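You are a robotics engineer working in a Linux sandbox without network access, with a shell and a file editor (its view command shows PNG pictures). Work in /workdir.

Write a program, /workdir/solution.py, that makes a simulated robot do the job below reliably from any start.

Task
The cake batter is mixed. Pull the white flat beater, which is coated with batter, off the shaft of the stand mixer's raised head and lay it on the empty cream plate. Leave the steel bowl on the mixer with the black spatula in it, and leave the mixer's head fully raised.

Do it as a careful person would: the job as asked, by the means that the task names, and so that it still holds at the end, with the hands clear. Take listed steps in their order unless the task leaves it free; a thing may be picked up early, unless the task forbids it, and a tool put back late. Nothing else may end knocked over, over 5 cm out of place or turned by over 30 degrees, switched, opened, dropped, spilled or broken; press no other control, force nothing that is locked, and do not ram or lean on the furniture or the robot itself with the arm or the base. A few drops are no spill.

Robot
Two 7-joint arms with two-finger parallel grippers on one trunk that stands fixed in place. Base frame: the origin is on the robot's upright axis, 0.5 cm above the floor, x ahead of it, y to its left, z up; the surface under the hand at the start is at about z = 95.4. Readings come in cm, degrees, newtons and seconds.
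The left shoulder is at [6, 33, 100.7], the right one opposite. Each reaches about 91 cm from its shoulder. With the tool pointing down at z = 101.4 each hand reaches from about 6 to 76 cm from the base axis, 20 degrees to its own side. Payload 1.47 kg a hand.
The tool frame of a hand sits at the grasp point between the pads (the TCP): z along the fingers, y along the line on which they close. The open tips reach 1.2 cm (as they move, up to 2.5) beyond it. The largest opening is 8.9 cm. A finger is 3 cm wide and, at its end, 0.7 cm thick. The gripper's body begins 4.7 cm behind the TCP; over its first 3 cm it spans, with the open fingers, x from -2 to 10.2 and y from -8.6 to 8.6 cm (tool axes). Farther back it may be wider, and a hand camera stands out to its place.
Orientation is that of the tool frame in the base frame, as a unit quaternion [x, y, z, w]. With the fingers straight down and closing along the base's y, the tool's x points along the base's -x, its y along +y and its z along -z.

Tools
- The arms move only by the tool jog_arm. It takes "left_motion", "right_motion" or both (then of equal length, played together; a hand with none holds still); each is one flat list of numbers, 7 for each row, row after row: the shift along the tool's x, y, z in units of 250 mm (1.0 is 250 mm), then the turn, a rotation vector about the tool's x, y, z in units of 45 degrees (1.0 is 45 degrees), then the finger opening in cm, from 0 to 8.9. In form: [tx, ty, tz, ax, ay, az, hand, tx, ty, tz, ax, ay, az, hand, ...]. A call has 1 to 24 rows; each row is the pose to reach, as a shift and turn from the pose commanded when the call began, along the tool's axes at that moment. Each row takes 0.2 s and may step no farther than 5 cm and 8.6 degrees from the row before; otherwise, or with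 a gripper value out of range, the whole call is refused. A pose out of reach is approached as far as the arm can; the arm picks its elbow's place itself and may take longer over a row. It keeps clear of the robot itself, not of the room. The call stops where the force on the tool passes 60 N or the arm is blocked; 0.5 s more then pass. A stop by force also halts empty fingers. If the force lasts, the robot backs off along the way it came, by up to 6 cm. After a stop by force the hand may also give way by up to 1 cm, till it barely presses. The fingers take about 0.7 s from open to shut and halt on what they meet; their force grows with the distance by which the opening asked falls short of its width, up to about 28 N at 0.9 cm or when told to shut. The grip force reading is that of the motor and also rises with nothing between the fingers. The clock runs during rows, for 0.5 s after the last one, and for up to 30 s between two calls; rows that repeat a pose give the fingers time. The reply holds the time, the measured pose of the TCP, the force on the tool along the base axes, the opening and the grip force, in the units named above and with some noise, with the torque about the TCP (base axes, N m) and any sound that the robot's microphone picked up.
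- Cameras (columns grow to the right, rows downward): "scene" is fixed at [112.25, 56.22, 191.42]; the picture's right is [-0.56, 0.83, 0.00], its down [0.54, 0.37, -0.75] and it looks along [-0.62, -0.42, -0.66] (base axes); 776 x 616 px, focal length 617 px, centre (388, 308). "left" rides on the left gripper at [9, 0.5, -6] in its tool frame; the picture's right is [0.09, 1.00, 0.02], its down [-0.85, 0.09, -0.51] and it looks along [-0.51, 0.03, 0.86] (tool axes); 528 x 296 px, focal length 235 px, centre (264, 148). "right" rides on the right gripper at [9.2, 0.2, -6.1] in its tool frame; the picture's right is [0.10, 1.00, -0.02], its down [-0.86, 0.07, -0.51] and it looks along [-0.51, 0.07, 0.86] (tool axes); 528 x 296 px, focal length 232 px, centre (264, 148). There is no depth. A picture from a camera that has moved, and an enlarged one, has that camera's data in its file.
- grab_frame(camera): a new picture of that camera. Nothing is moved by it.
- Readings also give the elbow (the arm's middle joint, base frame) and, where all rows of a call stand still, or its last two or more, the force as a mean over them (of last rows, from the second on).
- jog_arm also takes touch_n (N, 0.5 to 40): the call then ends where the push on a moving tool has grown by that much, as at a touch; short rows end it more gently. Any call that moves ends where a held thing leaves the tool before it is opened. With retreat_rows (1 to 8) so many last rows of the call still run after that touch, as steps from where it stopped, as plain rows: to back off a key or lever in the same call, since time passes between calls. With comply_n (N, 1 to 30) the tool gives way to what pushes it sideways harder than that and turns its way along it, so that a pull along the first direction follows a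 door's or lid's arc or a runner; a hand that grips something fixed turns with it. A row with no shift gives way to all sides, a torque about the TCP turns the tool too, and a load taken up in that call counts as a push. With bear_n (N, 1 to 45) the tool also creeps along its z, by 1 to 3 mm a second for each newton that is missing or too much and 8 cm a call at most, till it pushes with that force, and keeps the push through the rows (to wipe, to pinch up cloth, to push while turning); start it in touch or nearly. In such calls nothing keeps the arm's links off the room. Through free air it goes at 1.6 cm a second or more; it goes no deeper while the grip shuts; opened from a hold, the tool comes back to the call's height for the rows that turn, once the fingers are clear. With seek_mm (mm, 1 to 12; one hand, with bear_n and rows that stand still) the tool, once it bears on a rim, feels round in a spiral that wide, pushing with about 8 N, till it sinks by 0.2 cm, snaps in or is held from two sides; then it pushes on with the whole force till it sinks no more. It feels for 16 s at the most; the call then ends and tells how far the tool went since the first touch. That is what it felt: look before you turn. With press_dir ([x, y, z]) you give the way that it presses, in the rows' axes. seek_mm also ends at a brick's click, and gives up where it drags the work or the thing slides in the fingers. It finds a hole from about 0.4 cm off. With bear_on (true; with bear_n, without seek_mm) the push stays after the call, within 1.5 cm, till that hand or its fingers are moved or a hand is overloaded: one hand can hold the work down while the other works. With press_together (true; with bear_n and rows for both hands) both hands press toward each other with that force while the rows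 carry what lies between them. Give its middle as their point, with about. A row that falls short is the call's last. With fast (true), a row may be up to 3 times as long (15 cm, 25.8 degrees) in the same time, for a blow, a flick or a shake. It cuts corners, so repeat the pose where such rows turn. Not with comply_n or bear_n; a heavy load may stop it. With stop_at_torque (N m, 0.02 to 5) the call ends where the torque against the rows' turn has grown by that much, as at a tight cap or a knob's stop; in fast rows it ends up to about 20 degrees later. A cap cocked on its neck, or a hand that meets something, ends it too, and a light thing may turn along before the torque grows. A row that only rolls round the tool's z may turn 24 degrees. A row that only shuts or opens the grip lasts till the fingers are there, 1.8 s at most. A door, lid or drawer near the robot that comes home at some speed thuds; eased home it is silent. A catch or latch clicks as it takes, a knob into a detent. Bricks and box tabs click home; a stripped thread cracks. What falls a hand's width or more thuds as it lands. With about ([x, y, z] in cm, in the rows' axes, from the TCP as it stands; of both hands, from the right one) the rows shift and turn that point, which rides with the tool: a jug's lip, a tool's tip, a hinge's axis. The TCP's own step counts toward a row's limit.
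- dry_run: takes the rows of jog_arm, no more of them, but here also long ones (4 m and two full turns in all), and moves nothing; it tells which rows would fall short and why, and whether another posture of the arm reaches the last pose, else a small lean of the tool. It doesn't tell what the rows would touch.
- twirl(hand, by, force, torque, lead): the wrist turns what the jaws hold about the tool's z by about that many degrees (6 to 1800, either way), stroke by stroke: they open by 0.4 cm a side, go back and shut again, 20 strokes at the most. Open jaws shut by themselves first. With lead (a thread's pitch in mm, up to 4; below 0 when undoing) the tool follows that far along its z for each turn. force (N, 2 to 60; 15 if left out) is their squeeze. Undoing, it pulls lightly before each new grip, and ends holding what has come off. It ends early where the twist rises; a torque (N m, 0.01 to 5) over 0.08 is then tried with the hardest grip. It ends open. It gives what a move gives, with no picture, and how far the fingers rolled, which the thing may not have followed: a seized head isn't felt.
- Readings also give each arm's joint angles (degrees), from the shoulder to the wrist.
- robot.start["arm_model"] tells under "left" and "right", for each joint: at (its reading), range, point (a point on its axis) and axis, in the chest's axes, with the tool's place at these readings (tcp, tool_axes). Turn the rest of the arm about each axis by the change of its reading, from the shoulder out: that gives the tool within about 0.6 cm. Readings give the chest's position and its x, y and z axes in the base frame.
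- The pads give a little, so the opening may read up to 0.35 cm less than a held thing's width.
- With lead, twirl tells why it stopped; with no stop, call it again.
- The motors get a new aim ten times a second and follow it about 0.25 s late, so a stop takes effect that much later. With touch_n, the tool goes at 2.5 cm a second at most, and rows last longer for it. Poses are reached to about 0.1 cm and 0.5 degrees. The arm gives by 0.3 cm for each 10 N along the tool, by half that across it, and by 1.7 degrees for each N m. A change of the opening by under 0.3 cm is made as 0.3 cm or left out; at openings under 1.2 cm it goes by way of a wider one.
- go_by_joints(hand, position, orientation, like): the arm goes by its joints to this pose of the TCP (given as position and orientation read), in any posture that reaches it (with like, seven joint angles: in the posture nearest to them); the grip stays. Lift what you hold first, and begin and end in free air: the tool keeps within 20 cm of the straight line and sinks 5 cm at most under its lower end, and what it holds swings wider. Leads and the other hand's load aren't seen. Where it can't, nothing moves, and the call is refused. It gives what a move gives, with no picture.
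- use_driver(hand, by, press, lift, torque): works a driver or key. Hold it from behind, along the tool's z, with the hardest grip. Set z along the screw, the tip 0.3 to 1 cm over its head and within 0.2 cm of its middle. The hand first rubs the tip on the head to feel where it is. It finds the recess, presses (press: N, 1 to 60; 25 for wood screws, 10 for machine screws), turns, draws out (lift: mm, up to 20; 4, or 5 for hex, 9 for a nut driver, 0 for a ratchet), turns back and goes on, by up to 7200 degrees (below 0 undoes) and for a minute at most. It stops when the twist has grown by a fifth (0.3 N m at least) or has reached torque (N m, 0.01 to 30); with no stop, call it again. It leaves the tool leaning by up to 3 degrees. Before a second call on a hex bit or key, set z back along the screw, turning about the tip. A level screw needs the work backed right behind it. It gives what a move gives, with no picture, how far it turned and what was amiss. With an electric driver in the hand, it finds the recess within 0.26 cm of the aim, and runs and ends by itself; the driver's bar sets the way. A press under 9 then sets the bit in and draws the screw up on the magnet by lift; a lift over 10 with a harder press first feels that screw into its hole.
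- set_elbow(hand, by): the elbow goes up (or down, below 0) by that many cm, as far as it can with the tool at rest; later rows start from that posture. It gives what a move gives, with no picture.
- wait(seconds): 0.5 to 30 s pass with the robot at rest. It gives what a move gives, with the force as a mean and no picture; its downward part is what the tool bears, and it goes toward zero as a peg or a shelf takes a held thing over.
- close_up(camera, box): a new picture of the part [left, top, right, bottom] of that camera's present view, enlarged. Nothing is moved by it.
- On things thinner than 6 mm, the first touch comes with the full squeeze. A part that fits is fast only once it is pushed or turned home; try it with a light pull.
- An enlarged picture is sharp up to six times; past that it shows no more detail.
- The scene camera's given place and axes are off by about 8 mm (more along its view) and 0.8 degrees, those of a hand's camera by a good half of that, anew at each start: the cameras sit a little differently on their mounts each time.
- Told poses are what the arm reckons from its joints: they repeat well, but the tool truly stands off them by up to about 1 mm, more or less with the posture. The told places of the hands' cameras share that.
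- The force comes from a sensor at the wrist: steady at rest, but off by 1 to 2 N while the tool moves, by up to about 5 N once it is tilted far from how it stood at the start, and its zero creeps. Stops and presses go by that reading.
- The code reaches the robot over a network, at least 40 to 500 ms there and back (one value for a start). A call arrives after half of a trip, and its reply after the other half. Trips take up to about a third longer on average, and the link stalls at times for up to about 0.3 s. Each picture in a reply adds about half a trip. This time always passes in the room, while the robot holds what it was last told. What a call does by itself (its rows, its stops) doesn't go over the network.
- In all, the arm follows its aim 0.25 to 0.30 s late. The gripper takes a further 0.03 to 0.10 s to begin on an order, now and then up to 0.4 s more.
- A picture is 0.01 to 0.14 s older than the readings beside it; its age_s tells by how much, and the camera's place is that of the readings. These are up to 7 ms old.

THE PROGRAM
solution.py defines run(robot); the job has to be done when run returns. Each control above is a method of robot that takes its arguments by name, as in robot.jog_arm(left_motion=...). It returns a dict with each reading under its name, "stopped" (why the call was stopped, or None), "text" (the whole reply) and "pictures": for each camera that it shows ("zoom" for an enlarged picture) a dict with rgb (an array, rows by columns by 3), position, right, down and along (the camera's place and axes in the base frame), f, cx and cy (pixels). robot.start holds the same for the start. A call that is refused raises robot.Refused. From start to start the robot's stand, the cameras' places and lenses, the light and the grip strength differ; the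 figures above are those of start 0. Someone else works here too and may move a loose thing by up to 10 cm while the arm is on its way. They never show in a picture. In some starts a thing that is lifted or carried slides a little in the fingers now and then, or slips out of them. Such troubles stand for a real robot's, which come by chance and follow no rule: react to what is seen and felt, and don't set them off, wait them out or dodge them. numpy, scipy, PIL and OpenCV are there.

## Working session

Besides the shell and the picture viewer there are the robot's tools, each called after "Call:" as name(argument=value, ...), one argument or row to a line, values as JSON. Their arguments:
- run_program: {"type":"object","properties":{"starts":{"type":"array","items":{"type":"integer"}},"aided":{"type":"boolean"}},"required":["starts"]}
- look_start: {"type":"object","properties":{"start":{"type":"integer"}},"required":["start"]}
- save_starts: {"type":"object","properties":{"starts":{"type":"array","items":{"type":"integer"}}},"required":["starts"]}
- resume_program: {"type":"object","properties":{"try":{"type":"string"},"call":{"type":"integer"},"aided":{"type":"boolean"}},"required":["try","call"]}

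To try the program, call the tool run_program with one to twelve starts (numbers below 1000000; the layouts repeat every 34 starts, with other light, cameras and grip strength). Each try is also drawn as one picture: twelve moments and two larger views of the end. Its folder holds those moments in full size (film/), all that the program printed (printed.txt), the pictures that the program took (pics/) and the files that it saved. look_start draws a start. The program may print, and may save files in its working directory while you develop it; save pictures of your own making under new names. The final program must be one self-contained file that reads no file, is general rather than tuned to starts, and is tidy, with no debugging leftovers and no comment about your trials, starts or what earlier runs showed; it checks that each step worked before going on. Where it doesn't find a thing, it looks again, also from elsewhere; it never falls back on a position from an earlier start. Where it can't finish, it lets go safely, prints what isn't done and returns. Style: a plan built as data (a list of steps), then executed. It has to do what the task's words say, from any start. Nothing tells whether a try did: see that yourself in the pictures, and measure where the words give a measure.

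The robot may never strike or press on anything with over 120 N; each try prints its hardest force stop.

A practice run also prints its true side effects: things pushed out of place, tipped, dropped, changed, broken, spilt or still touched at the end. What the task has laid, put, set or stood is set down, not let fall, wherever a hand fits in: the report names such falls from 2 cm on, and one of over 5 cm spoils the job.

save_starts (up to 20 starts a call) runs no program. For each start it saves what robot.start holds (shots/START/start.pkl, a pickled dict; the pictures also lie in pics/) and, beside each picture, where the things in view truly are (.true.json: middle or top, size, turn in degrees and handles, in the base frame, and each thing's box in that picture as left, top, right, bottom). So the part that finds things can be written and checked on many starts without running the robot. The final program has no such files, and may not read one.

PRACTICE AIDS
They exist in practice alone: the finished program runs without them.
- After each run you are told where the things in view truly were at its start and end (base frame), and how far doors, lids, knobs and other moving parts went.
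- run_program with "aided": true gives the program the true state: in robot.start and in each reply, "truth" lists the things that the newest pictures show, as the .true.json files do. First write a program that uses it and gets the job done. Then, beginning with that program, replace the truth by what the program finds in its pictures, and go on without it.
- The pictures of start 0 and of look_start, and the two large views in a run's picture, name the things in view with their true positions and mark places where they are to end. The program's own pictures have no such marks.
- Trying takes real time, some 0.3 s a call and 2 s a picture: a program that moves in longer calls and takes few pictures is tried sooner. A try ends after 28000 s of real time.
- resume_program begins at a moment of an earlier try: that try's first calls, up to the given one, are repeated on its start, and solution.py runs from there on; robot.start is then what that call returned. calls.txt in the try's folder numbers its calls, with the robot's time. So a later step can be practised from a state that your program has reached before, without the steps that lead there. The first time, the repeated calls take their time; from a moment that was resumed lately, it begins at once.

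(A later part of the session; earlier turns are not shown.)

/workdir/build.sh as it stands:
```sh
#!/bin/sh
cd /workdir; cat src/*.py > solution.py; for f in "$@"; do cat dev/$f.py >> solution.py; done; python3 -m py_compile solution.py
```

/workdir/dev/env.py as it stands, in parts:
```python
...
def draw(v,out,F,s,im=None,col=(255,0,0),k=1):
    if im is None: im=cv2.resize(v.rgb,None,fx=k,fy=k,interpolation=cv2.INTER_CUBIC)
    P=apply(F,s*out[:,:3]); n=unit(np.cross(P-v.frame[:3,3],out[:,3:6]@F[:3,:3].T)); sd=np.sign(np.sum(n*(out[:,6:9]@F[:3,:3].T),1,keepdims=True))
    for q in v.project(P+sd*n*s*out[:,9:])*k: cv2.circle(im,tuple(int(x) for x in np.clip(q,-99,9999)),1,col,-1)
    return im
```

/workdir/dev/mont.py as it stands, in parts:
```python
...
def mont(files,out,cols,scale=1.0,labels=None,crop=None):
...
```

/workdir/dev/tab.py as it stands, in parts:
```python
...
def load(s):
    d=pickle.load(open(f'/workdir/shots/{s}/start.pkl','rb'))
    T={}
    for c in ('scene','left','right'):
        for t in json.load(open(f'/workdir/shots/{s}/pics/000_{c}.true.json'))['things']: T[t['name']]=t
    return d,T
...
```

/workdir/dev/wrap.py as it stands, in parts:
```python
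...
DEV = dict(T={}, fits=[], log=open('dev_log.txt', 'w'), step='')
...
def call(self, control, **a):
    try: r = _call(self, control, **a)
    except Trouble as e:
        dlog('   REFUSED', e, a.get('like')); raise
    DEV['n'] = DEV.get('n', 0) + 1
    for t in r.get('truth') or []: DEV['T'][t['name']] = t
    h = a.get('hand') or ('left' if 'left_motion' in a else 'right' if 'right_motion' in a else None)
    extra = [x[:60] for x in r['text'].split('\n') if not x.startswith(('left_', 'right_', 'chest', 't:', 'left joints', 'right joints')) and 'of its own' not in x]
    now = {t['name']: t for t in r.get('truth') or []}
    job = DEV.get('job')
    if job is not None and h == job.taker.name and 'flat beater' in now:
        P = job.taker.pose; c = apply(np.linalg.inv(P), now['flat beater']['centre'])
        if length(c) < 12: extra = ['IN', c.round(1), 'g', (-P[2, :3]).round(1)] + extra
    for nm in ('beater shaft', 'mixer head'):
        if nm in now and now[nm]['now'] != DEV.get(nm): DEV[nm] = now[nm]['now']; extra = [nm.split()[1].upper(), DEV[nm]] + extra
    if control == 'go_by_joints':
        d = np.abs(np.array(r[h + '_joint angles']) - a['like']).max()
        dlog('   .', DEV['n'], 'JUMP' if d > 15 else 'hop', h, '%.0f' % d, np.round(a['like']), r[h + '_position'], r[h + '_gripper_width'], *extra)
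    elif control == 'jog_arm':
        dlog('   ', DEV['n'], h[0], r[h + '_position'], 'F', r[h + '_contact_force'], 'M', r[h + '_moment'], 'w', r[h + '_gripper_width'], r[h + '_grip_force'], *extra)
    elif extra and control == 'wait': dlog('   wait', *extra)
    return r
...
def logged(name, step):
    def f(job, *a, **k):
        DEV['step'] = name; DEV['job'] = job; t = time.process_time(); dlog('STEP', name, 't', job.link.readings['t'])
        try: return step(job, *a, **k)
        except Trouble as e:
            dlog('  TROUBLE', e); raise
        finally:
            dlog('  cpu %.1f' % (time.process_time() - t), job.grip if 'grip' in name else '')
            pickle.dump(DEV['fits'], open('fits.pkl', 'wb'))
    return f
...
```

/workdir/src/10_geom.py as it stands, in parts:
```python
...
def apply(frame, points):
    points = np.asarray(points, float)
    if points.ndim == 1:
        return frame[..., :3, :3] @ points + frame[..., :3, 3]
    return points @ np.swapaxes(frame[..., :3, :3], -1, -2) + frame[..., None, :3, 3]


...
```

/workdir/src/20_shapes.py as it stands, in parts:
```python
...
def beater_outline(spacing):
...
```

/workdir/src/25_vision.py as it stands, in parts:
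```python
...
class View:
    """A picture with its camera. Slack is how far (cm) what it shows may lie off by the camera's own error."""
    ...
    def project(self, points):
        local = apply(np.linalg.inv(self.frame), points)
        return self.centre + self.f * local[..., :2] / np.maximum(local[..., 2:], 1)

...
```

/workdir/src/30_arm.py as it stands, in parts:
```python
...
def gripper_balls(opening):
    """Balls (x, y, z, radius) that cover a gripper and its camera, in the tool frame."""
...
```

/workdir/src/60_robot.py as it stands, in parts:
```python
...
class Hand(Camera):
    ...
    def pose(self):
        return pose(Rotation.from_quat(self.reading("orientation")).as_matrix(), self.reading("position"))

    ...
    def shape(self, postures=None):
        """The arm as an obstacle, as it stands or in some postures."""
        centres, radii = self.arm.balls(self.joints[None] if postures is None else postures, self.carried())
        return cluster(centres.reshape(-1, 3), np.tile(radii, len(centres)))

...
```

Call:
run_program(
  starts=[3],
  aided=true,
)

```text
start 3: the program ran to its end; ended at 134 s after 107 calls; force stops 0; side effects: none; picture: runs/014_start3/film.png
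truly, at the start (base frame, cm): flat beater middle [64.0, 19.9, 126.4], turned 57.0 degrees; cream side plate middle [73.2, -15.4, 98.8], turned 95.0 degrees; mixer head middle [61.1, 38.4, 129.7], turned to 57.0 degrees (shut 0.0, open 57.0); beater shaft middle [63.0, 26.7, 130.8], turned to 0.0 degrees (shut 0.0, open 360.0); mixer gear hub middle [62.8, 27.7, 133.4], turned to 0.0 degrees (shut 0.0, open 360.0); striped dish cloth middle [45.6, 50.1, 96.8], its own corners [[53.1, 42.7, 96.6], [53.2, 43.3, 96.8], [52.9, 43.4, 97.0], [52.4, 42.9, 97.2]], 26% lying open; stand mixer middle [62.6, 28.2, 108.7], turned 99.0 degrees; mixer speed dial middle [68.4, 40.3, 131.5], turned to 0.0 degrees (shut 0.0, open 180.0); rubber spatula middle [62.3, 11.8, 113.9], turned -102.0 degrees; ring biscuit middle [54.9, 62.7, 114.8], turned 55.0 degrees; steel mixing bowl middle [64.2, 18.5, 109.1], turned 91.0 degrees; wire whisk middle [63.0, -43.0, 99.5], turned 36.0 degrees; ring biscuit middle [59.2, 59.4, 114.2], turned -144.0 degrees; ring biscuit middle [55.8, 61.9, 110.9], turned -114.0 degrees; ring biscuit middle [51.3, 66.3, 111.5], turned -139.0 degrees; ring biscuit middle [57.1, 63.2, 113.4], turned 121.0 degrees
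truly, at the end (base frame, cm): flat beater middle [73.3, -15.2, 99.1], turned 61.0 degrees; cream side plate middle [73.2, -15.5, 98.8], turned 94.0 degrees; plastic chopping board middle [66.0, -22.0, 97.1], turned 92.0 degrees; rubber spatula middle [62.3, 11.9, 113.9], turned -102.0 degrees; wire whisk middle [63.0, -43.0, 99.5], turned 36.0 degrees; beater shaft middle [62.9, 26.7, 130.8], turned to 7.3 degrees (shut 0.0, open 360.0); mixer gear hub middle [62.8, 27.7, 133.4], turned to 3.0 degrees (shut 0.0, open 360.0); steel mixing bowl middle [64.2, 18.5, 109.1], turned 91.0 degrees; small prep bowl middle [78.7, -55.4, 101.3], turned 111.0 degrees; glass mixing bowl middle [78.9, -55.9, 101.8], turned 111.0 degrees; deep prep bowl middle [78.7, -55.3, 100.8], turned 111.0 degrees; mixer head middle [61.1, 38.4, 129.7], turned to 57.0 degrees (shut 0.0, open 57.0); stand mixer middle [62.6, 28.2, 108.7], turned 99.0 degrees
truly, parts that move: mixer head turns from 0 (shut) to 57 (open) degrees: 57 at the start, 57 to 57 on the way, 57 at the end; beater shaft turns from 0 (shut) to 360 (open) degrees: 0 at the start, 0 to 7.7 on the way, 7.3 at the end; mixer gear hub turns from 0 (shut) to 360 (open) degrees: 0 at the start, 0 to 3.2 on the way, 3 at the end; mixer speed dial turns from 0 (shut) to 180 (open) degrees: 0 at the start, 0 to 0 on the way, 0 at the end
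```

```bash
cd /workdir && sed -n '/STEP grip the/,$p' runs/014_start3/dev_log.txt | grep -v " hop left" | grep -E "IN|SHAFT"| cut -c1-190
```

```text
    57 r [57.05, 21.25, 129.06] F [0.7, 0.2, -0.1] M [0.03, -0.05, 0.05] w 4.49 0.1 IN [-6.2  0.   4.3] g [-0.5 -0.8 -0.2]
    60 r [61.41, 24.3, 129.91] F [1.2, 0.2, -0.6] M [0.05, -0.08, 0.08] w 4.49 0.2 IN [-6.1 -0.1 -1. ] g [-0.5 -0.8 -0.1]
    62 r [61.41, 24.29, 130.05] F [1.9, -1.3, 1.4] M [0.15, -0.03, 0.06] w 2.01 28.0 SHAFT 0.1 IN [-6.2 -0.2 -1.1] g [-0.5 -0.8 -0.1]
    63 r [61.41, 24.28, 130.03] F [6.2, 6.4, 5.8] M [0.18, -0.12, 0.1] w 2.01 27.8 SHAFT 0.3 IN [-6.1 -0.2 -1. ] g [-0.5 -0.8 -0.1]
    64 r [61.4, 24.17, 129.98] F [6.0, 10.1, 7.8] M [0.23, -0.18, 0.14] w 2.01 28.1 SHAFT 5.2 IN [-6.1 -0.3 -1.1] g [-0.5 -0.8 -0.1]
    65 r [61.49, 23.52, 129.55] F [-2.4, 1.4, 3.0] M [0.19, -0.08, 0.16] w 2.01 28.0 SHAFT 7.7 IN [-6.1 -0.2 -1.1] g [-0.5 -0.8 -0.1]
    66 r [61.81, 22.8, 129.07] F [1.1, 0.1, -0.2] M [0.13, 0.01, 0.09] w 2.01 28.0 SHAFT 7.3 IN [-6.1 -0.2 -1. ] g [-0.5 -0.8 -0.1] heard: pop
    67 r [61.92, 22.44, 128.85] F [0.9, 0.3, 0.1] M [0.11, 0.04, 0.06] w 2.01 27.6 IN [-6.1 -0.2 -1. ] g [-0.5 -0.8 -0.1]
    68 r [62.03, 22.1, 128.64] F [0.8, 0.1, -0.2] M [0.13, 0.01, 0.07] w 2.01 27.7 IN [-6.2 -0.3 -1. ] g [-0.5 -0.8 -0.1]
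    69 r [62.02, 21.79, 128.41] F [1.0, 0.4, 0.0] M [0.12, 0.03, 0.06] w 2.01 28.2 IN [-6.2 -0.2 -1.1] g [-0.5 -0.8 -0.1]
    73 r [62.34, 19.87, 134.45] F [1.0, 0.1, -2.2] M [0.12, 0.02, 0.07] w 2.01 28.1 IN [-6.1 -0.3 -1. ] g [-0.5 -0.8 -0.1]
   . 77 hop right 1 [ 44.  22. -23.  75.  23.  -1. -61.] [74.67, -2.86, 136.3] 1.96 IN [-6.3 -0.2 -0.8] g [-0.7 -0.7  0.1]
   . 78 hop right 1 [ 25.  12. -21.  77.  29.  17. -62.] [76.27, -24.91, 138.08] 1.96 IN [-6.4 -0.1 -0.5] g [-0.8 -0.6  0.2]
   . 79 hop right 3 [ 23.  15. -19.  78.  33.  21. -46.] [77.79, -23.32, 131.61] 1.96 IN [-6.4 -0.1 -0.5] g [-0.9 -0.3  0.4]
   . 80 hop right 1 [ 22.  17. -17.  80.  36.  25. -30.] [78.73, -21.8, 124.98] 1.96 IN [-6.5  0.  -0.5] g [-0.9  0.1  0.5]
   . 81 hop right 2 [ 20.  20. -15.  82.  40.  29. -14.] [78.85, -20.17, 118.51] 1.96 IN [-6.5  0.1 -0.5] g [-0.7  0.4  0.6]
   . 82 hop right 1 [ 19.  23. -13.  84.  44.  32.   2.] [78.47, -18.62, 112.19] 1.96 IN [-6.4  0.1 -0.5] g [-0.5  0.6  0.6]
   . 96 hop right 3 [ 28.  22. -23.  86.  33.  29.  24.] [78.07, -19.45, 112.32] 1.96 IN [-6.4  0.1 -0.5] g [-0.4  0.6  0.7]
    97 r [77.98, -19.48, 105.43] F [0.7, 0.0, -2.4] M [-0.06, -0.05, 0.03] w 1.96 27.7 IN [-6.4  0.2 -0.5] g [-0.4  0.6  0.7]
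    98 r [78.05, -19.46, 101.86] F [1.0, 0.3, -0.1] M [-0.04, -0.04, 0.02] w 1.96 27.8 IN [-6.4  0.1 -0.5] g [-0.4  0.6  0.7] stopped in row 18 (right hand): the force on the tool change
    99 r [78.07, -19.43, 102.14] F [1.3, 0.8, 1.1] M [0.02, 0.02, 0.01] w 2.99 0.1 IN [-7.   0.4 -0.2] g [-0.4  0.6  0.7]
    100 r [75.21, -20.52, 104.72] F [0.6, 0.1, -0.2] M [0.01, 0.03, 0.01] w 3.04 0.0 IN [-7.   0.4  3.8] g [-0.4  0.6  0.7]
```

```bash
cd /workdir && grep -n jog_arm runs/014_start3/calls.txt | sed -n 12,16p | cut -c1-400; python3 - <<'E'
p='/workdir/dev/wrap.py'; s=open(p).read()
s=s.replace("""    now = {t['name']""","""    DEV.setdefault('calls', []).append((DEV['step'], control, a, {k: v for k, v in r.items() if k not in ('pictures',)}))
    now = {t['name']""")
s=s.replace("pickle.dump(DEV['fits'], open('fits.pkl', 'wb'))","pickle.dump(DEV['fits'], open('fits.pkl', 'wb')); pickle.dump(DEV.get('calls'), open('calls.pkl', 'wb'))")
open(p,'w').write(s)
E
./build.sh wrap; du -sh runs; df -h /workdir | tail -1
```

```text
62:62 73.1 s jog_arm
63:63 74.8 s jog_arm
64:64 76.4 s jog_arm
65:65 78.0 s jog_arm
66:66 79.6 s jog_arm
378M	runs
/dev/vda        252G  1.9G   80G   3% /
```

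Call:
run_program(
  starts=[1,8,10],
  aided=true,
)

```text
start 1: the program ran to its end; ended at 158 s after 102 calls; force stops 0; side effects: none; picture: runs/015_start1/film.png
truly, at the start (base frame, cm): flat beater middle [63.4, 14.0, 130.0], turned 58.0 degrees; cream side plate middle [75.9, -21.7, 101.8], turned -106.0 degrees; striped dish cloth middle [43.9, 44.5, 99.7], its own corners [[51.8, 37.1, 99.5], [51.8, 37.8, 99.7], [51.5, 37.8, 99.9], [51.0, 37.3, 100.1]], 26% lying open; mixer head middle [60.1, 32.9, 133.4], turned to 57.0 degrees (shut 0.0, open 57.0); ring biscuit middle [53.2, 57.7, 117.9], turned 57.0 degrees; ring biscuit middle [49.9, 60.7, 118.6], turned 19.0 degrees; ring biscuit middle [54.1, 57.0, 114.0], turned -113.0 degrees; ring biscuit middle [57.6, 54.5, 117.3], turned -143.0 degrees; ring biscuit middle [49.4, 61.3, 114.6], turned -138.0 degrees; beater shaft middle [62.2, 21.0, 134.6], turned to 0.0 degrees (shut 0.0, open 360.0); mixer gear hub middle [62.0, 22.0, 137.2], turned to 0.0 degrees (shut 0.0, open 360.0); stand mixer middle [61.8, 22.5, 111.9], turned 100.0 degrees; ring biscuit middle [55.4, 58.3, 116.6], turned 122.0 degrees; ring biscuit middle [51.4, 62.2, 116.5], turned 79.0 degrees; ring biscuit middle [57.9, 57.3, 118.1], turned 94.0 degrees; ring biscuit middle [55.0, 59.8, 114.9], turned 131.0 degrees
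truly, at the end (base frame, cm): flat beater middle [76.8, -22.5, 102.3], turned -27.0 degrees; cream side plate middle [76.0, -21.8, 101.8], turned -106.0 degrees; plastic chopping board middle [66.4, -28.8, 100.1], turned 93.0 degrees; rubber spatula middle [61.9, 5.8, 117.2], turned -100.0 degrees; wire whisk middle [66.2, -46.1, 102.6], turned 77.0 degrees; beater shaft middle [62.2, 21.0, 134.6], turned to -0.0 degrees (shut 0.0, open 360.0); mixer gear hub middle [62.0, 22.0, 137.2], turned to -0.0 degrees (shut 0.0, open 360.0); steel mixing bowl middle [63.7, 12.6, 112.3], turned 92.0 degrees; mixer head middle [60.1, 32.9, 133.4], turned to 57.0 degrees (shut 0.0, open 57.0); stand mixer middle [61.8, 22.5, 111.9], turned 100.0 degrees; vanilla bottle cap middle [61.1, -72.3, 118.4], turned 156.0 degrees; mixer speed dial middle [67.4, 35.0, 135.2], turned to 0.0 degrees (shut 0.0, open 180.0); vanilla bottle middle [61.1, -72.3, 109.1], turned 156.0 degrees
truly, parts that move: mixer head turns from 0 (shut) to 57 (open) degrees: 57 at the start, 57 to 57 on the way, 57 at the end; beater shaft turns from 0 (shut) to 360 (open) degrees: 0 at the start, -0.1 to 4.9 on the way, -0 at the end; mixer gear hub turns from 0 (shut) to 360 (open) degrees: 0 at the start, 0 to 2 on the way, -0 at the end; mixer speed dial turns from 0 (shut) to 180 (open) degrees: 0 at the start, 0 to 0 on the way, 0 at the end

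start 8: the program ran to its end; ended at 151 s after 97 calls; force stops 0; side effects: none; picture: runs/015_start8/film.png
truly, at the start (base frame, cm): flat beater middle [52.4, 10.6, 114.4], turned 58.0 degrees; cream side plate middle [62.1, -20.1, 89.5], turned -154.0 degrees; glass jar lid middle [48.4, 56.1, 118.7], turned 92.0 degrees; ring biscuit middle [41.7, 52.4, 102.8], turned 19.0 degrees; ring biscuit middle [40.7, 56.3, 102.2], turned -2.0 degrees; ring biscuit middle [42.7, 58.8, 102.6], turned 96.0 degrees; ring biscuit middle [44.3, 49.9, 102.3], turned 56.0 degrees; ring biscuit middle [41.4, 60.5, 102.1], turned -122.0 degrees; ring biscuit middle [42.9, 53.6, 101.1], turned 79.0 degrees; ring biscuit middle [42.6, 57.4, 101.6], turned 142.0 degrees; ring biscuit middle [45.5, 53.9, 102.6], turned 87.0 degrees; ring biscuit middle [46.9, 54.8, 103.6], turned 113.0 degrees; ring biscuit middle [41.3, 52.8, 99.6], turned -138.0 degrees; ring biscuit middle [48.4, 50.9, 103.7], turned 88.0 degrees; ring biscuit middle [46.8, 58.4, 102.8], turned 88.0 degrees; ring biscuit middle [46.1, 50.4, 101.2], turned 121.0 degrees
truly, at the end (base frame, cm): flat beater middle [57.4, -20.0, 90.6], turned 26.0 degrees; cream side plate middle [62.0, -20.2, 89.5], turned -154.0 degrees; rubber spatula middle [51.0, 3.3, 103.1], turned -101.0 degrees; beater shaft middle [51.3, 16.7, 118.4], turned to 4.0 degrees (shut 0.0, open 360.0); plastic chopping board middle [54.8, -27.1, 88.0], turned 93.0 degrees; mixer gear hub middle [51.2, 17.7, 120.7], turned to 1.7 degrees (shut 0.0, open 360.0); steel mixing bowl middle [52.6, 9.4, 98.7], turned 92.0 degrees; mixer head middle [49.5, 27.3, 117.3], turned to 57.0 degrees (shut 0.0, open 57.0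); mixer speed dial middle [56.0, 29.1, 119.0], turned to 0.0 degrees (shut 0.0, open 180.0); stand mixer middle [51.0, 18.1, 98.4], turned 100.0 degrees; wire whisk middle [48.3, -46.2, 90.2], turned 136.0 degrees
truly, parts that move: mixer head turns from 0 (shut) to 57 (open) degrees: 57 at the start, 57 to 57 on the way, 57 at the end; mixer speed dial turns from 0 (shut) to 180 (open) degrees: 0 at the start, 0 to 0 on the way, 0 at the end; mixer gear hub turns from 0 (shut) to 360 (open) degrees: -0 at the start, -0 to 1.8 on the way, 1.7 at the end; beater shaft turns from 0 (shut) to 360 (open) degrees: -0 at the start, -0.1 to 4.4 on the way, 4 at the end

start 10: the program ran to its end; ended at 141 s after 103 calls; force stops 0; side effects: none; picture: runs/015_start10/film.png
truly, at the start (base frame, cm): flat beater middle [65.3, 21.4, 126.4], turned 60.0 degrees; cream side plate middle [79.1, -14.2, 98.8], turned -64.0 degrees; mixer gear hub middle [63.7, 29.1, 133.4], turned to 0.0 degrees (shut 0.0, open 360.0); beater shaft middle [63.9, 28.1, 130.8], turned to 0.0 degrees (shut 0.0, open 360.0); vanilla bottle cap middle [58.7, -62.1, 115.0], turned 140.0 degrees; mixer head middle [61.4, 39.7, 129.7], turned to 57.0 degrees (shut 0.0, open 57.0); vanilla bottle middle [58.7, -62.1, 106.0], turned 140.0 degrees; wire whisk middle [69.7, -37.8, 99.5], turned 79.0 degrees; rubber spatula middle [64.0, 13.2, 113.9], turned -99.0 degrees
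truly, at the end (base frame, cm): flat beater middle [79.3, -14.5, 99.3], turned 45.0 degrees; cream side plate middle [79.0, -14.3, 98.8], turned -65.0 degrees; plastic chopping board middle [69.4, -20.3, 97.1], turned 95.0 degrees; rubber spatula middle [64.0, 13.3, 113.8], turned -99.0 degrees; wire whisk middle [69.7, -37.8, 99.5], turned 79.0 degrees; beater shaft middle [63.9, 28.1, 130.8], turned to -2.2 degrees (shut 0.0, open 360.0); steel mixing bowl middle [65.6, 20.0, 109.0], turned 94.0 degrees; mixer gear hub middle [63.6, 29.1, 133.4], turned to -0.9 degrees (shut 0.0, open 360.0); mixer head middle [61.4, 39.7, 129.7], turned to 57.0 degrees (shut 0.0, open 57.0); stand mixer middle [63.4, 29.6, 108.7], turned 102.0 degrees; glass mixing bowl middle [89.5, -60.2, 101.8], turned 117.0 degrees
truly, parts that move: mixer gear hub turns from 0 (shut) to 360 (open) degrees: 0 at the start, -0.9 to 3.1 on the way, -0.9 at the end; beater shaft turns from 0 (shut) to 360 (open) degrees: 0 at the start, -2.2 to 7.5 on the way, -2.2 at the end; mixer head turns from 0 (shut) to 57 (open) degrees: 57 at the start, 57 to 57 on the way, 57 at the end
```

```bash
cd /workdir && for s in 1 8 10; do echo == $s; sed -n '/STEP pull the/,$p' runs/015_start$s/dev_log.txt | grep -v " hop left" | grep -E "IN|SHAFT|STEP"| sed -E 's/ M \[[^]]*\]//; s/hop right ([0-9]+) \[[^]]*\]/hop \1/' | cut -c1-140; done
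```

```text
== 1
STEP pull the beater off t 83.8
    58 r [60.43, 18.82, 133.22] F [1.6, 4.5, 2.0] w 2.05 27.8 IN [-6.5 -0.  -0.5] g [-0.5 -0.8 -0.3]
    59 r [60.43, 18.8, 133.21] F [3.9, 10.5, 5.5] w 2.05 27.8 SHAFT 0.2 IN [-6.5 -0.1 -0.5] g [-0.5 -0.8 -0.3]
    60 r [60.41, 18.54, 133.03] F [2.1, 11.1, 6.8] w 2.05 28.7 SHAFT 4.9 IN [-6.4 -0.  -0.5] g [-0.5 -0.8 -0.3]
    61 r [60.97, 17.49, 132.2] F [-0.3, -0.6, -0.4] w 2.05 28.1 SHAFT -0.0 IN [-6.5 -0.1 -0.4] g [-0.5 -0.8 -0.3] heard: pop
    62 r [61.1, 17.11, 132.0] F [0.4, -0.5, -0.1] w 2.05 27.4 IN [-6.5 -0.1 -0.4] g [-0.5 -0.8 -0.3]
    63 r [61.18, 16.76, 131.7] F [-0.2, -0.5, -0.7] w 2.05 27.7 IN [-6.5 -0.1 -0.5] g [-0.5 -0.8 -0.3]
    64 r [61.21, 16.47, 131.53] F [-0.1, -0.3, -0.3] w 2.05 27.7 IN [-6.5 -0.  -0.4] g [-0.5 -0.8 -0.3]
STEP let go of the head t 96.8
STEP lift the beater clear t 102.2
    68 r [61.57, 14.53, 137.62] F [-0.1, -0.4, -2.9] w 2.05 28.0 IN [-6.5 -0.  -0.4] g [-0.5 -0.8 -0.3]
STEP carry it to the plate t 106.5
   . 72 hop 3 [64.64, 5.47, 146.26] 2.05 IN [-6.5 -0.  -0.4] g [-0.8 -0.5 -0.3]
   . 73 hop 4 [66.43, -4.53, 150.78] 2.05 IN [-6.4 -0.1 -0.4] g [-1.   0.  -0.2]
   . 74 hop 4 [66.52, -12.1, 151.91] 2.05 IN [-6.4 -0.  -0.4] g [-0.9  0.4  0.1]
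   . 75 hop 4 [64.43, -15.18, 152.15] 2.05 IN [-6.4 -0.1 -0.4] g [-0.6  0.7  0.3]
   . 76 hop 0 [78.63, -27.36, 115.9] 2.05 IN [-5.6  0.   5.7] g [-0.4  0.5  0.8]
STEP watch t 118.5
STEP line up t 127.8
   . 90 hop 0 [75.63, -29.34, 115.61] 2.05 IN [-5.6 -0.   5.8] g [0.1 0.5 0.9]
   . 91 hop 1 [72.76, -29.0, 117.94] 2.05 IN [-5.6  0.   5.7] g [0.5 0.2 0.8]
STEP lay t 138.5
    92 r [72.8, -29.05, 111.05] F [0.2, 0.1, -2.1] w 2.05 28.2 IN [-5.6 -0.   5.7] g [0.5 0.2 0.8]
    93 r [72.72, -29.06, 105.78] F [-0.6, 0.1, 0.1] w 2.05 28.3 IN [-5.6 -0.   5.7] g [0.5 0.2 0.8] stopped in row 23 (right hand): the forc
    94 r [72.8, -28.99, 106.0] F [0.0, 0.0, 0.0] w 3.08 0.1 IN [-4.4  0.3  7.2] g [0.5 0.2 0.8]
STEP check t 154.1
== 8
STEP pull the beater off t 80.7
    55 r [49.66, 15.0, 117.64] F [0.7, 6.7, -2.1] w 1.8 27.5 IN [-6.1 -0.2 -0.3] g [-0.5 -0.8 -0.2]
    56 r [49.66, 14.98, 117.63] F [2.1, 12.2, 0.3] w 1.8 28.2 SHAFT 0.1 IN [-6.1 -0.2 -0.2] g [-0.5 -0.8 -0.2]
    57 r [49.65, 14.76, 117.47] F [1.0, 12.1, 1.4] w 1.8 27.7 SHAFT 4.4 IN [-6.1 -0.1 -0.2] g [-0.5 -0.8 -0.2]
    58 r [50.08, 13.61, 116.5] F [-0.9, 0.0, -3.3] w 1.8 27.1 SHAFT 4.0 IN [-6.1 -0.1 -0.3] g [-0.5 -0.8 -0.2] heard: pop
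    59 r [50.19, 13.15, 116.29] F [-0.9, 0.0, -3.3] w 1.8 28.2 IN [-6.1 -0.1 -0.3] g [-0.5 -0.8 -0.2]
    60 r [50.25, 12.83, 116.04] F [-1.0, 0.0, -3.4] w 1.8 27.3 IN [-6.1 -0.2 -0.2] g [-0.5 -0.8 -0.2]
    61 r [50.29, 12.66, 115.91] F [-1.0, -0.3, -3.5] w 1.8 28.4 IN [-6.1 -0.1 -0.3] g [-0.5 -0.8 -0.2]
STEP let go of the head t 93.7
STEP lift the beater clear t 98.8
    65 r [50.63, 10.73, 121.93] F [-0.8, -0.3, -5.5] w 1.8 27.4 IN [-6.1 -0.2 -0.2] g [-0.5 -0.8 -0.2]
STEP carry it to the plate t 102.3
   . 69 hop 1 [58.75, -6.37, 127.87] 1.8 IN [-6.1 -0.2 -0.3] g [-0.2 -0.9 -0.3]
   . 70 hop 1 [60.84, -25.1, 132.73] 1.8 IN [-5.9 -0.2 -0.2] g [ 0.1 -0.9 -0.3]
   . 71 hop 5 [60.77, -14.88, 106.5] 1.8 IN [-6.  -0.2 -0.2] g [-0.  -1.   0.3]
STEP watch t 112.0
STEP line up t 121.6
   . 85 hop 1 [62.0, -34.77, 117.75] 1.8 IN [-5.9 -0.2 -0.2] g [-0.1 -1.   0.2]
   . 86 hop 5 [62.38, -14.37, 106.23] 1.8 IN [-6.  -0.2 -0.3] g [ 0.  -1.   0.3]
STEP lay t 132.1
    87 r [62.4, -14.28, 99.06] F [-0.4, 1.0, -4.3] w 1.8 27.8 IN [-6.2 -0.2  0.1] g [ 0.  -1.   0.3]
    88 r [62.48, -14.26, 95.71] F [-0.2, 0.7, -2.4] w 1.8 28.4 IN [-6.2 -0.2  0.1] g [ 0.  -1.   0.3] stopped in row 17 (right hand): the fo
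    89 r [62.41, -14.18, 95.77] F [-0.4, 1.3, -3.3] w 2.86 0.4 IN [-7.2 -3.6 -1.3] g [ 0.  -1.   0.3]
    90 r [58.51, -13.72, 96.86] F [-0.3, 1.1, -3.4] w 2.86 0.2 IN [-7.1 -3.6  1.5] g [ 0.  -1.   0.3]
STEP check t 146.4
== 10
STEP pull the beater off t 76.3
    60 r [62.33, 25.81, 129.83] F [3.3, 4.9, 5.3] w 2.0 21.0 SHAFT 0.2 IN [-6.2  0.1 -1.1] g [-0.5 -0.8 -0.1]
    61 r [62.33, 25.79, 129.82] F [5.1, 10.7, 8.2] w 2.0 21.2 SHAFT 0.4 IN [-6.3  0.1 -1.1] g [-0.5 -0.8 -0.1]
    62 r [62.27, 25.64, 129.74] F [2.6, 13.5, 8.2] w 2.0 21.0 SHAFT 7.5 IN [-6.2  0.1 -1.1] g [-0.5 -0.8 -0.1]
    63 r [62.94, 24.66, 128.66] F [-0.3, 0.0, -0.2] w 2.0 21.5 SHAFT -2.2 IN [-6.2  0.1 -1. ] g [-0.5 -0.8 -0.1] heard: pop
    64 r [63.05, 24.15, 128.57] F [-0.3, 0.4, -0.1] w 2.0 20.5 IN [-6.3  0.1 -1.1] g [-0.5 -0.8 -0.1]
    65 r [63.13, 23.78, 128.3] F [-0.4, 0.1, -0.4] w 2.0 21.2 IN [-6.3  0.1 -1. ] g [-0.5 -0.8 -0.1]
    66 r [63.21, 23.44, 128.13] F [-0.8, 0.6, -0.5] w 2.0 21.0 IN [-6.2  0.1 -1.1] g [-0.5 -0.8 -0.1]
STEP let go of the head t 88.6
    68 l [59.86, 29.23, 148.54] F [1.4, 1.0, -0.2] w 0.0 14.8 SHAFT -2.1
STEP lift the beater clear t 93.6
    70 r [63.69, 21.55, 134.12] F [-0.5, 0.1, -2.5] w 2.0 20.9 SHAFT -2.2 IN [-6.3  0.  -1.1] g [-0.5 -0.8 -0.1]
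STEP carry it to the plate t 97.8
   . 74 hop 1 [75.35, -0.7, 137.21] 2.0 IN [-6.2  0.1 -1.1] g [-0.8 -0.6  0. ]
   . 75 hop 1 [77.32, -24.7, 139.33] 2.0 IN [-6.2  0.1 -1.1] g [-0.9 -0.3  0.2]
   . 76 hop 2 [79.04, -23.23, 132.3] 2.0 IN [-6.1  0.1 -1. ] g [-0.9  0.1  0.4]
   . 77 hop 1 [79.96, -22.0, 125.42] 2.0 IN [-6.1  0.1 -1. ] g [-0.7  0.5  0.5]
   . 78 hop 0 [80.08, -20.87, 118.42] 2.0 IN [-6.1  0.  -1. ] g [-0.4  0.7  0.6]
   . 79 hop 0 [79.52, -19.93, 111.64] 2.0 IN [-6.1  0.  -1.1] g [-0.1  0.7  0.7]
STEP watch t 109.3
STEP line up t 116.7
   . 91 hop 1 [82.78, -19.43, 111.09] 2.0 IN [-6.1  0.1 -1. ] g [-0.4  0.6  0.7]
STEP lay t 124.9
    92 r [82.73, -19.25, 104.09] F [-0.6, -0.4, -2.4] w 2.0 20.8 IN [-6.1  0.  -1.1] g [-0.4  0.6  0.7]
    93 r [82.76, -19.38, 101.63] F [-0.7, -0.2, -0.3] w 2.0 21.3 IN [-6.1  0.  -1. ] g [-0.4  0.6  0.7] stopped in row 13 (right hand): the 
    94 r [82.73, -19.38, 101.83] F [0.0, 0.2, 1.5] w 3.04 0.0 IN [-6.4  0.4 -0.5] g [-0.4  0.6  0.7]
    95 r [79.87, -19.56, 104.54] F [-0.2, -0.1, -0.5] w 3.08 0.0 IN [-6.5  0.4  3.4] g [-0.4  0.6  0.7]
STEP check t 137.3
```

```bash
cd /workdir && cat >> dev/env.py <<'E'
def mkview(d):
    v=View.__new__(View); v.__dict__.update(d); v.fields={}; return v
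def fits(run,who=None):
    out=[]
    for d in sorted(glob.glob(f'/workdir/runs/{run}')):
        try: L=pickle.load(open(d+'/fits.pkl','rb'))
        except Exception: continue
        for f in L:
            if who is None or who in f['who']:
                f['run']=d.split('/')[-1]; f['views']=[mkview(v) for v in f['views']]; out.append(f)
    return out
def tool(r,h='right'): return pose(Rotation.from_quat(r[h+'_orientation']).as_matrix(),r[h+'_position'])
E
cat > /tmp/d2.py <<'E'
exec(open('/workdir/dev/env.py').read())
ims=[]
for f in fits('015_start8','measure_held')+fits('013_start3','measure_held')[1:]:
    for v in f['views']:
        ims.append(Image.fromarray(draw(v,beater_outline(0.5),*f['result'][:2],k=420/v.rgb.shape[0] if v.rgb.shape[0]>400 else 1)))
        print(v.rgb.shape)
ims=[i.resize((528,int(i.height*528/i.width))) for i in ims]
mont(ims,'/tmp/a.png',3)
E
python3 /tmp/d2.py
```

```text
(296, 528, 3)
(616, 776, 3)
(296, 528, 3)
(296, 528, 3)
(616, 776, 3)
(296, 528, 3)
(296, 528, 3)
(616, 776, 3)
```

View /tmp/a.png

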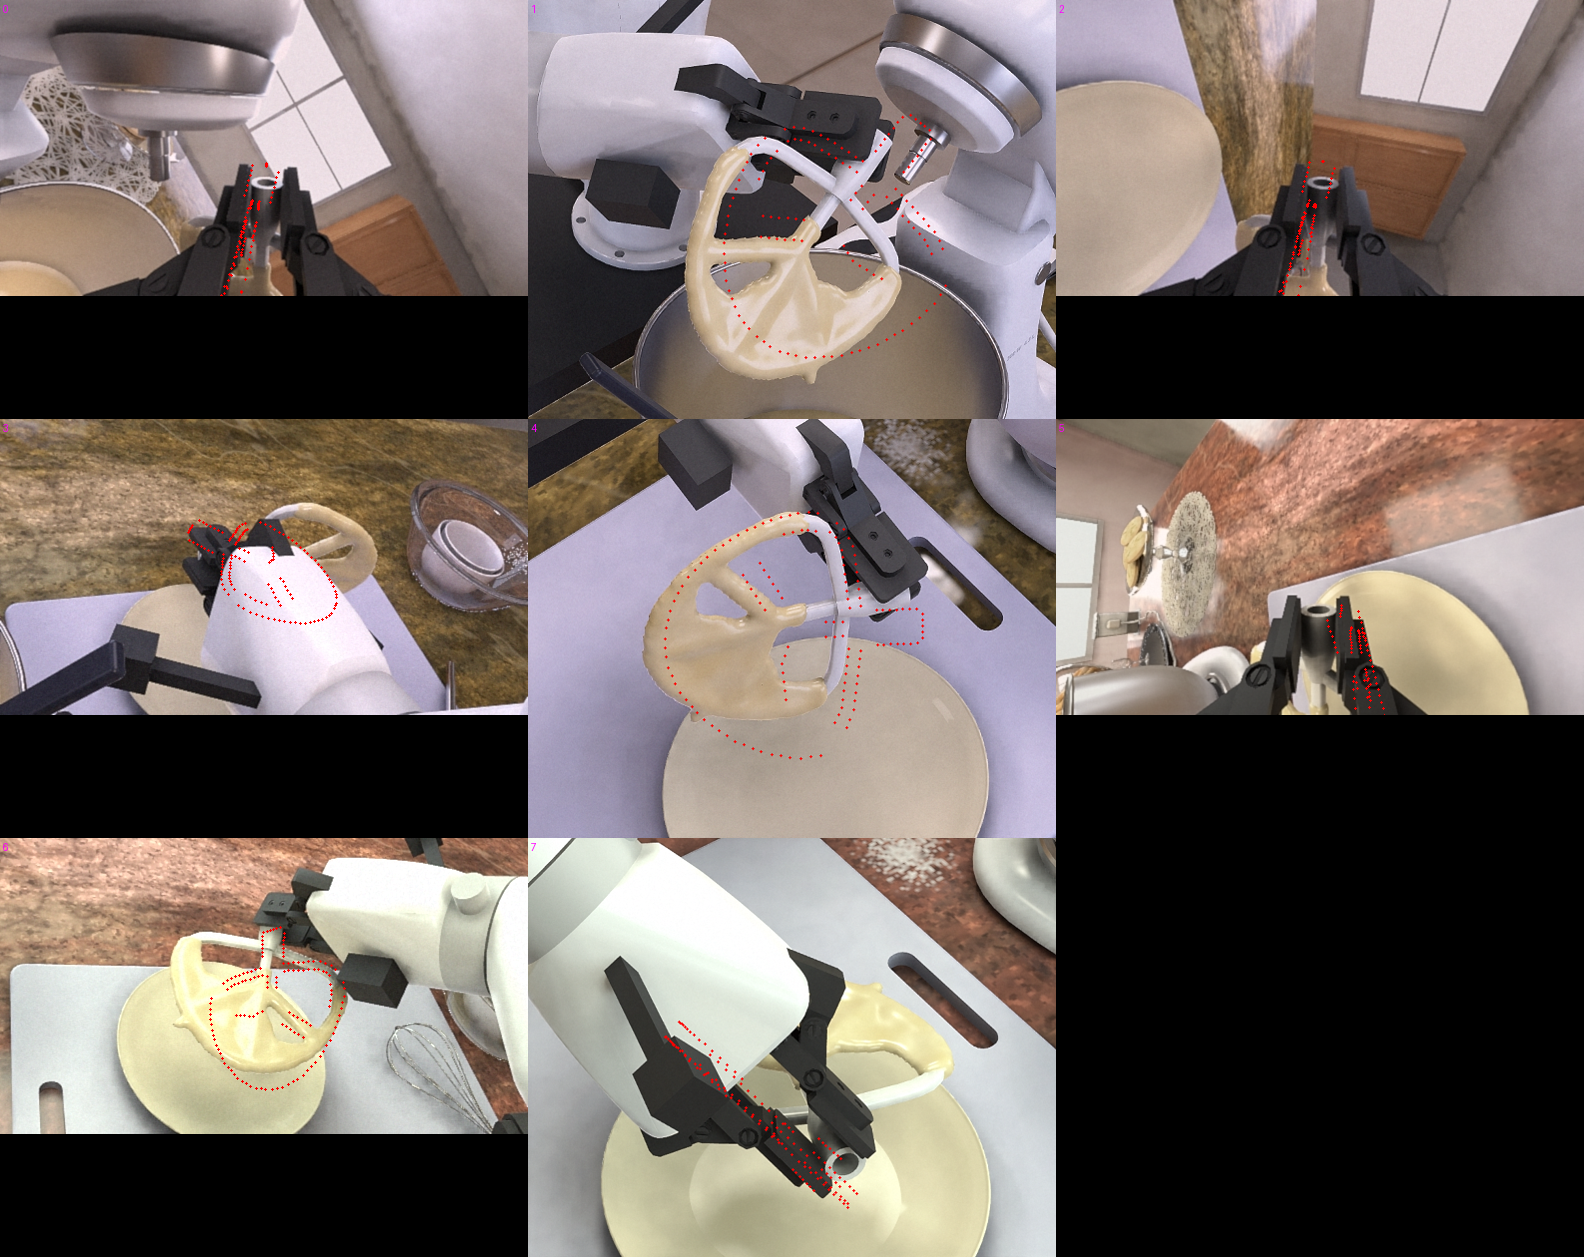

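```bash
cd /workdir && cat >> dev/env.py <<'E'
def drawballs(v,C,R,k=2,col=(255,0,0),im=None):
    if im is None: im=cv2.resize(v.rgb,None,fx=k,fy=k,interpolation=cv2.INTER_CUBIC)
    for c,r in zip(C,R):
        d=(c-v.frame[:3,3])@v.frame[:3,2]
        if d>3: cv2.circle(im,tuple(int(x) for x in v.project(c)*k),int(r*v.f/d*k),col,1)
    return im
E
cat > /tmp/d2.py <<'E'
exec(open('/workdir/dev/env.py').read())
ims=[]
for f in fits('01[2-5]*','measure_held'):
    if len(f['views'])==3:
        v=f['views'][1]; P=tool(f['readings']); b=gripper_balls(2)
        im=drawballs(v,apply(P,b[:,:3]),b[:,3],k=1.5)
        e=np.array([(-6.5,0,-9.5,2.0)])
        im=drawballs(v,apply(P,e[:,:3]),e[:,3],k=1.5,im=im,col=(0,255,0))
        ims.append(Image.fromarray(im))
mont(ims[:6],'/tmp/a.png',2)
E
python3 /tmp/d2.py
```

```text
(no output)
```

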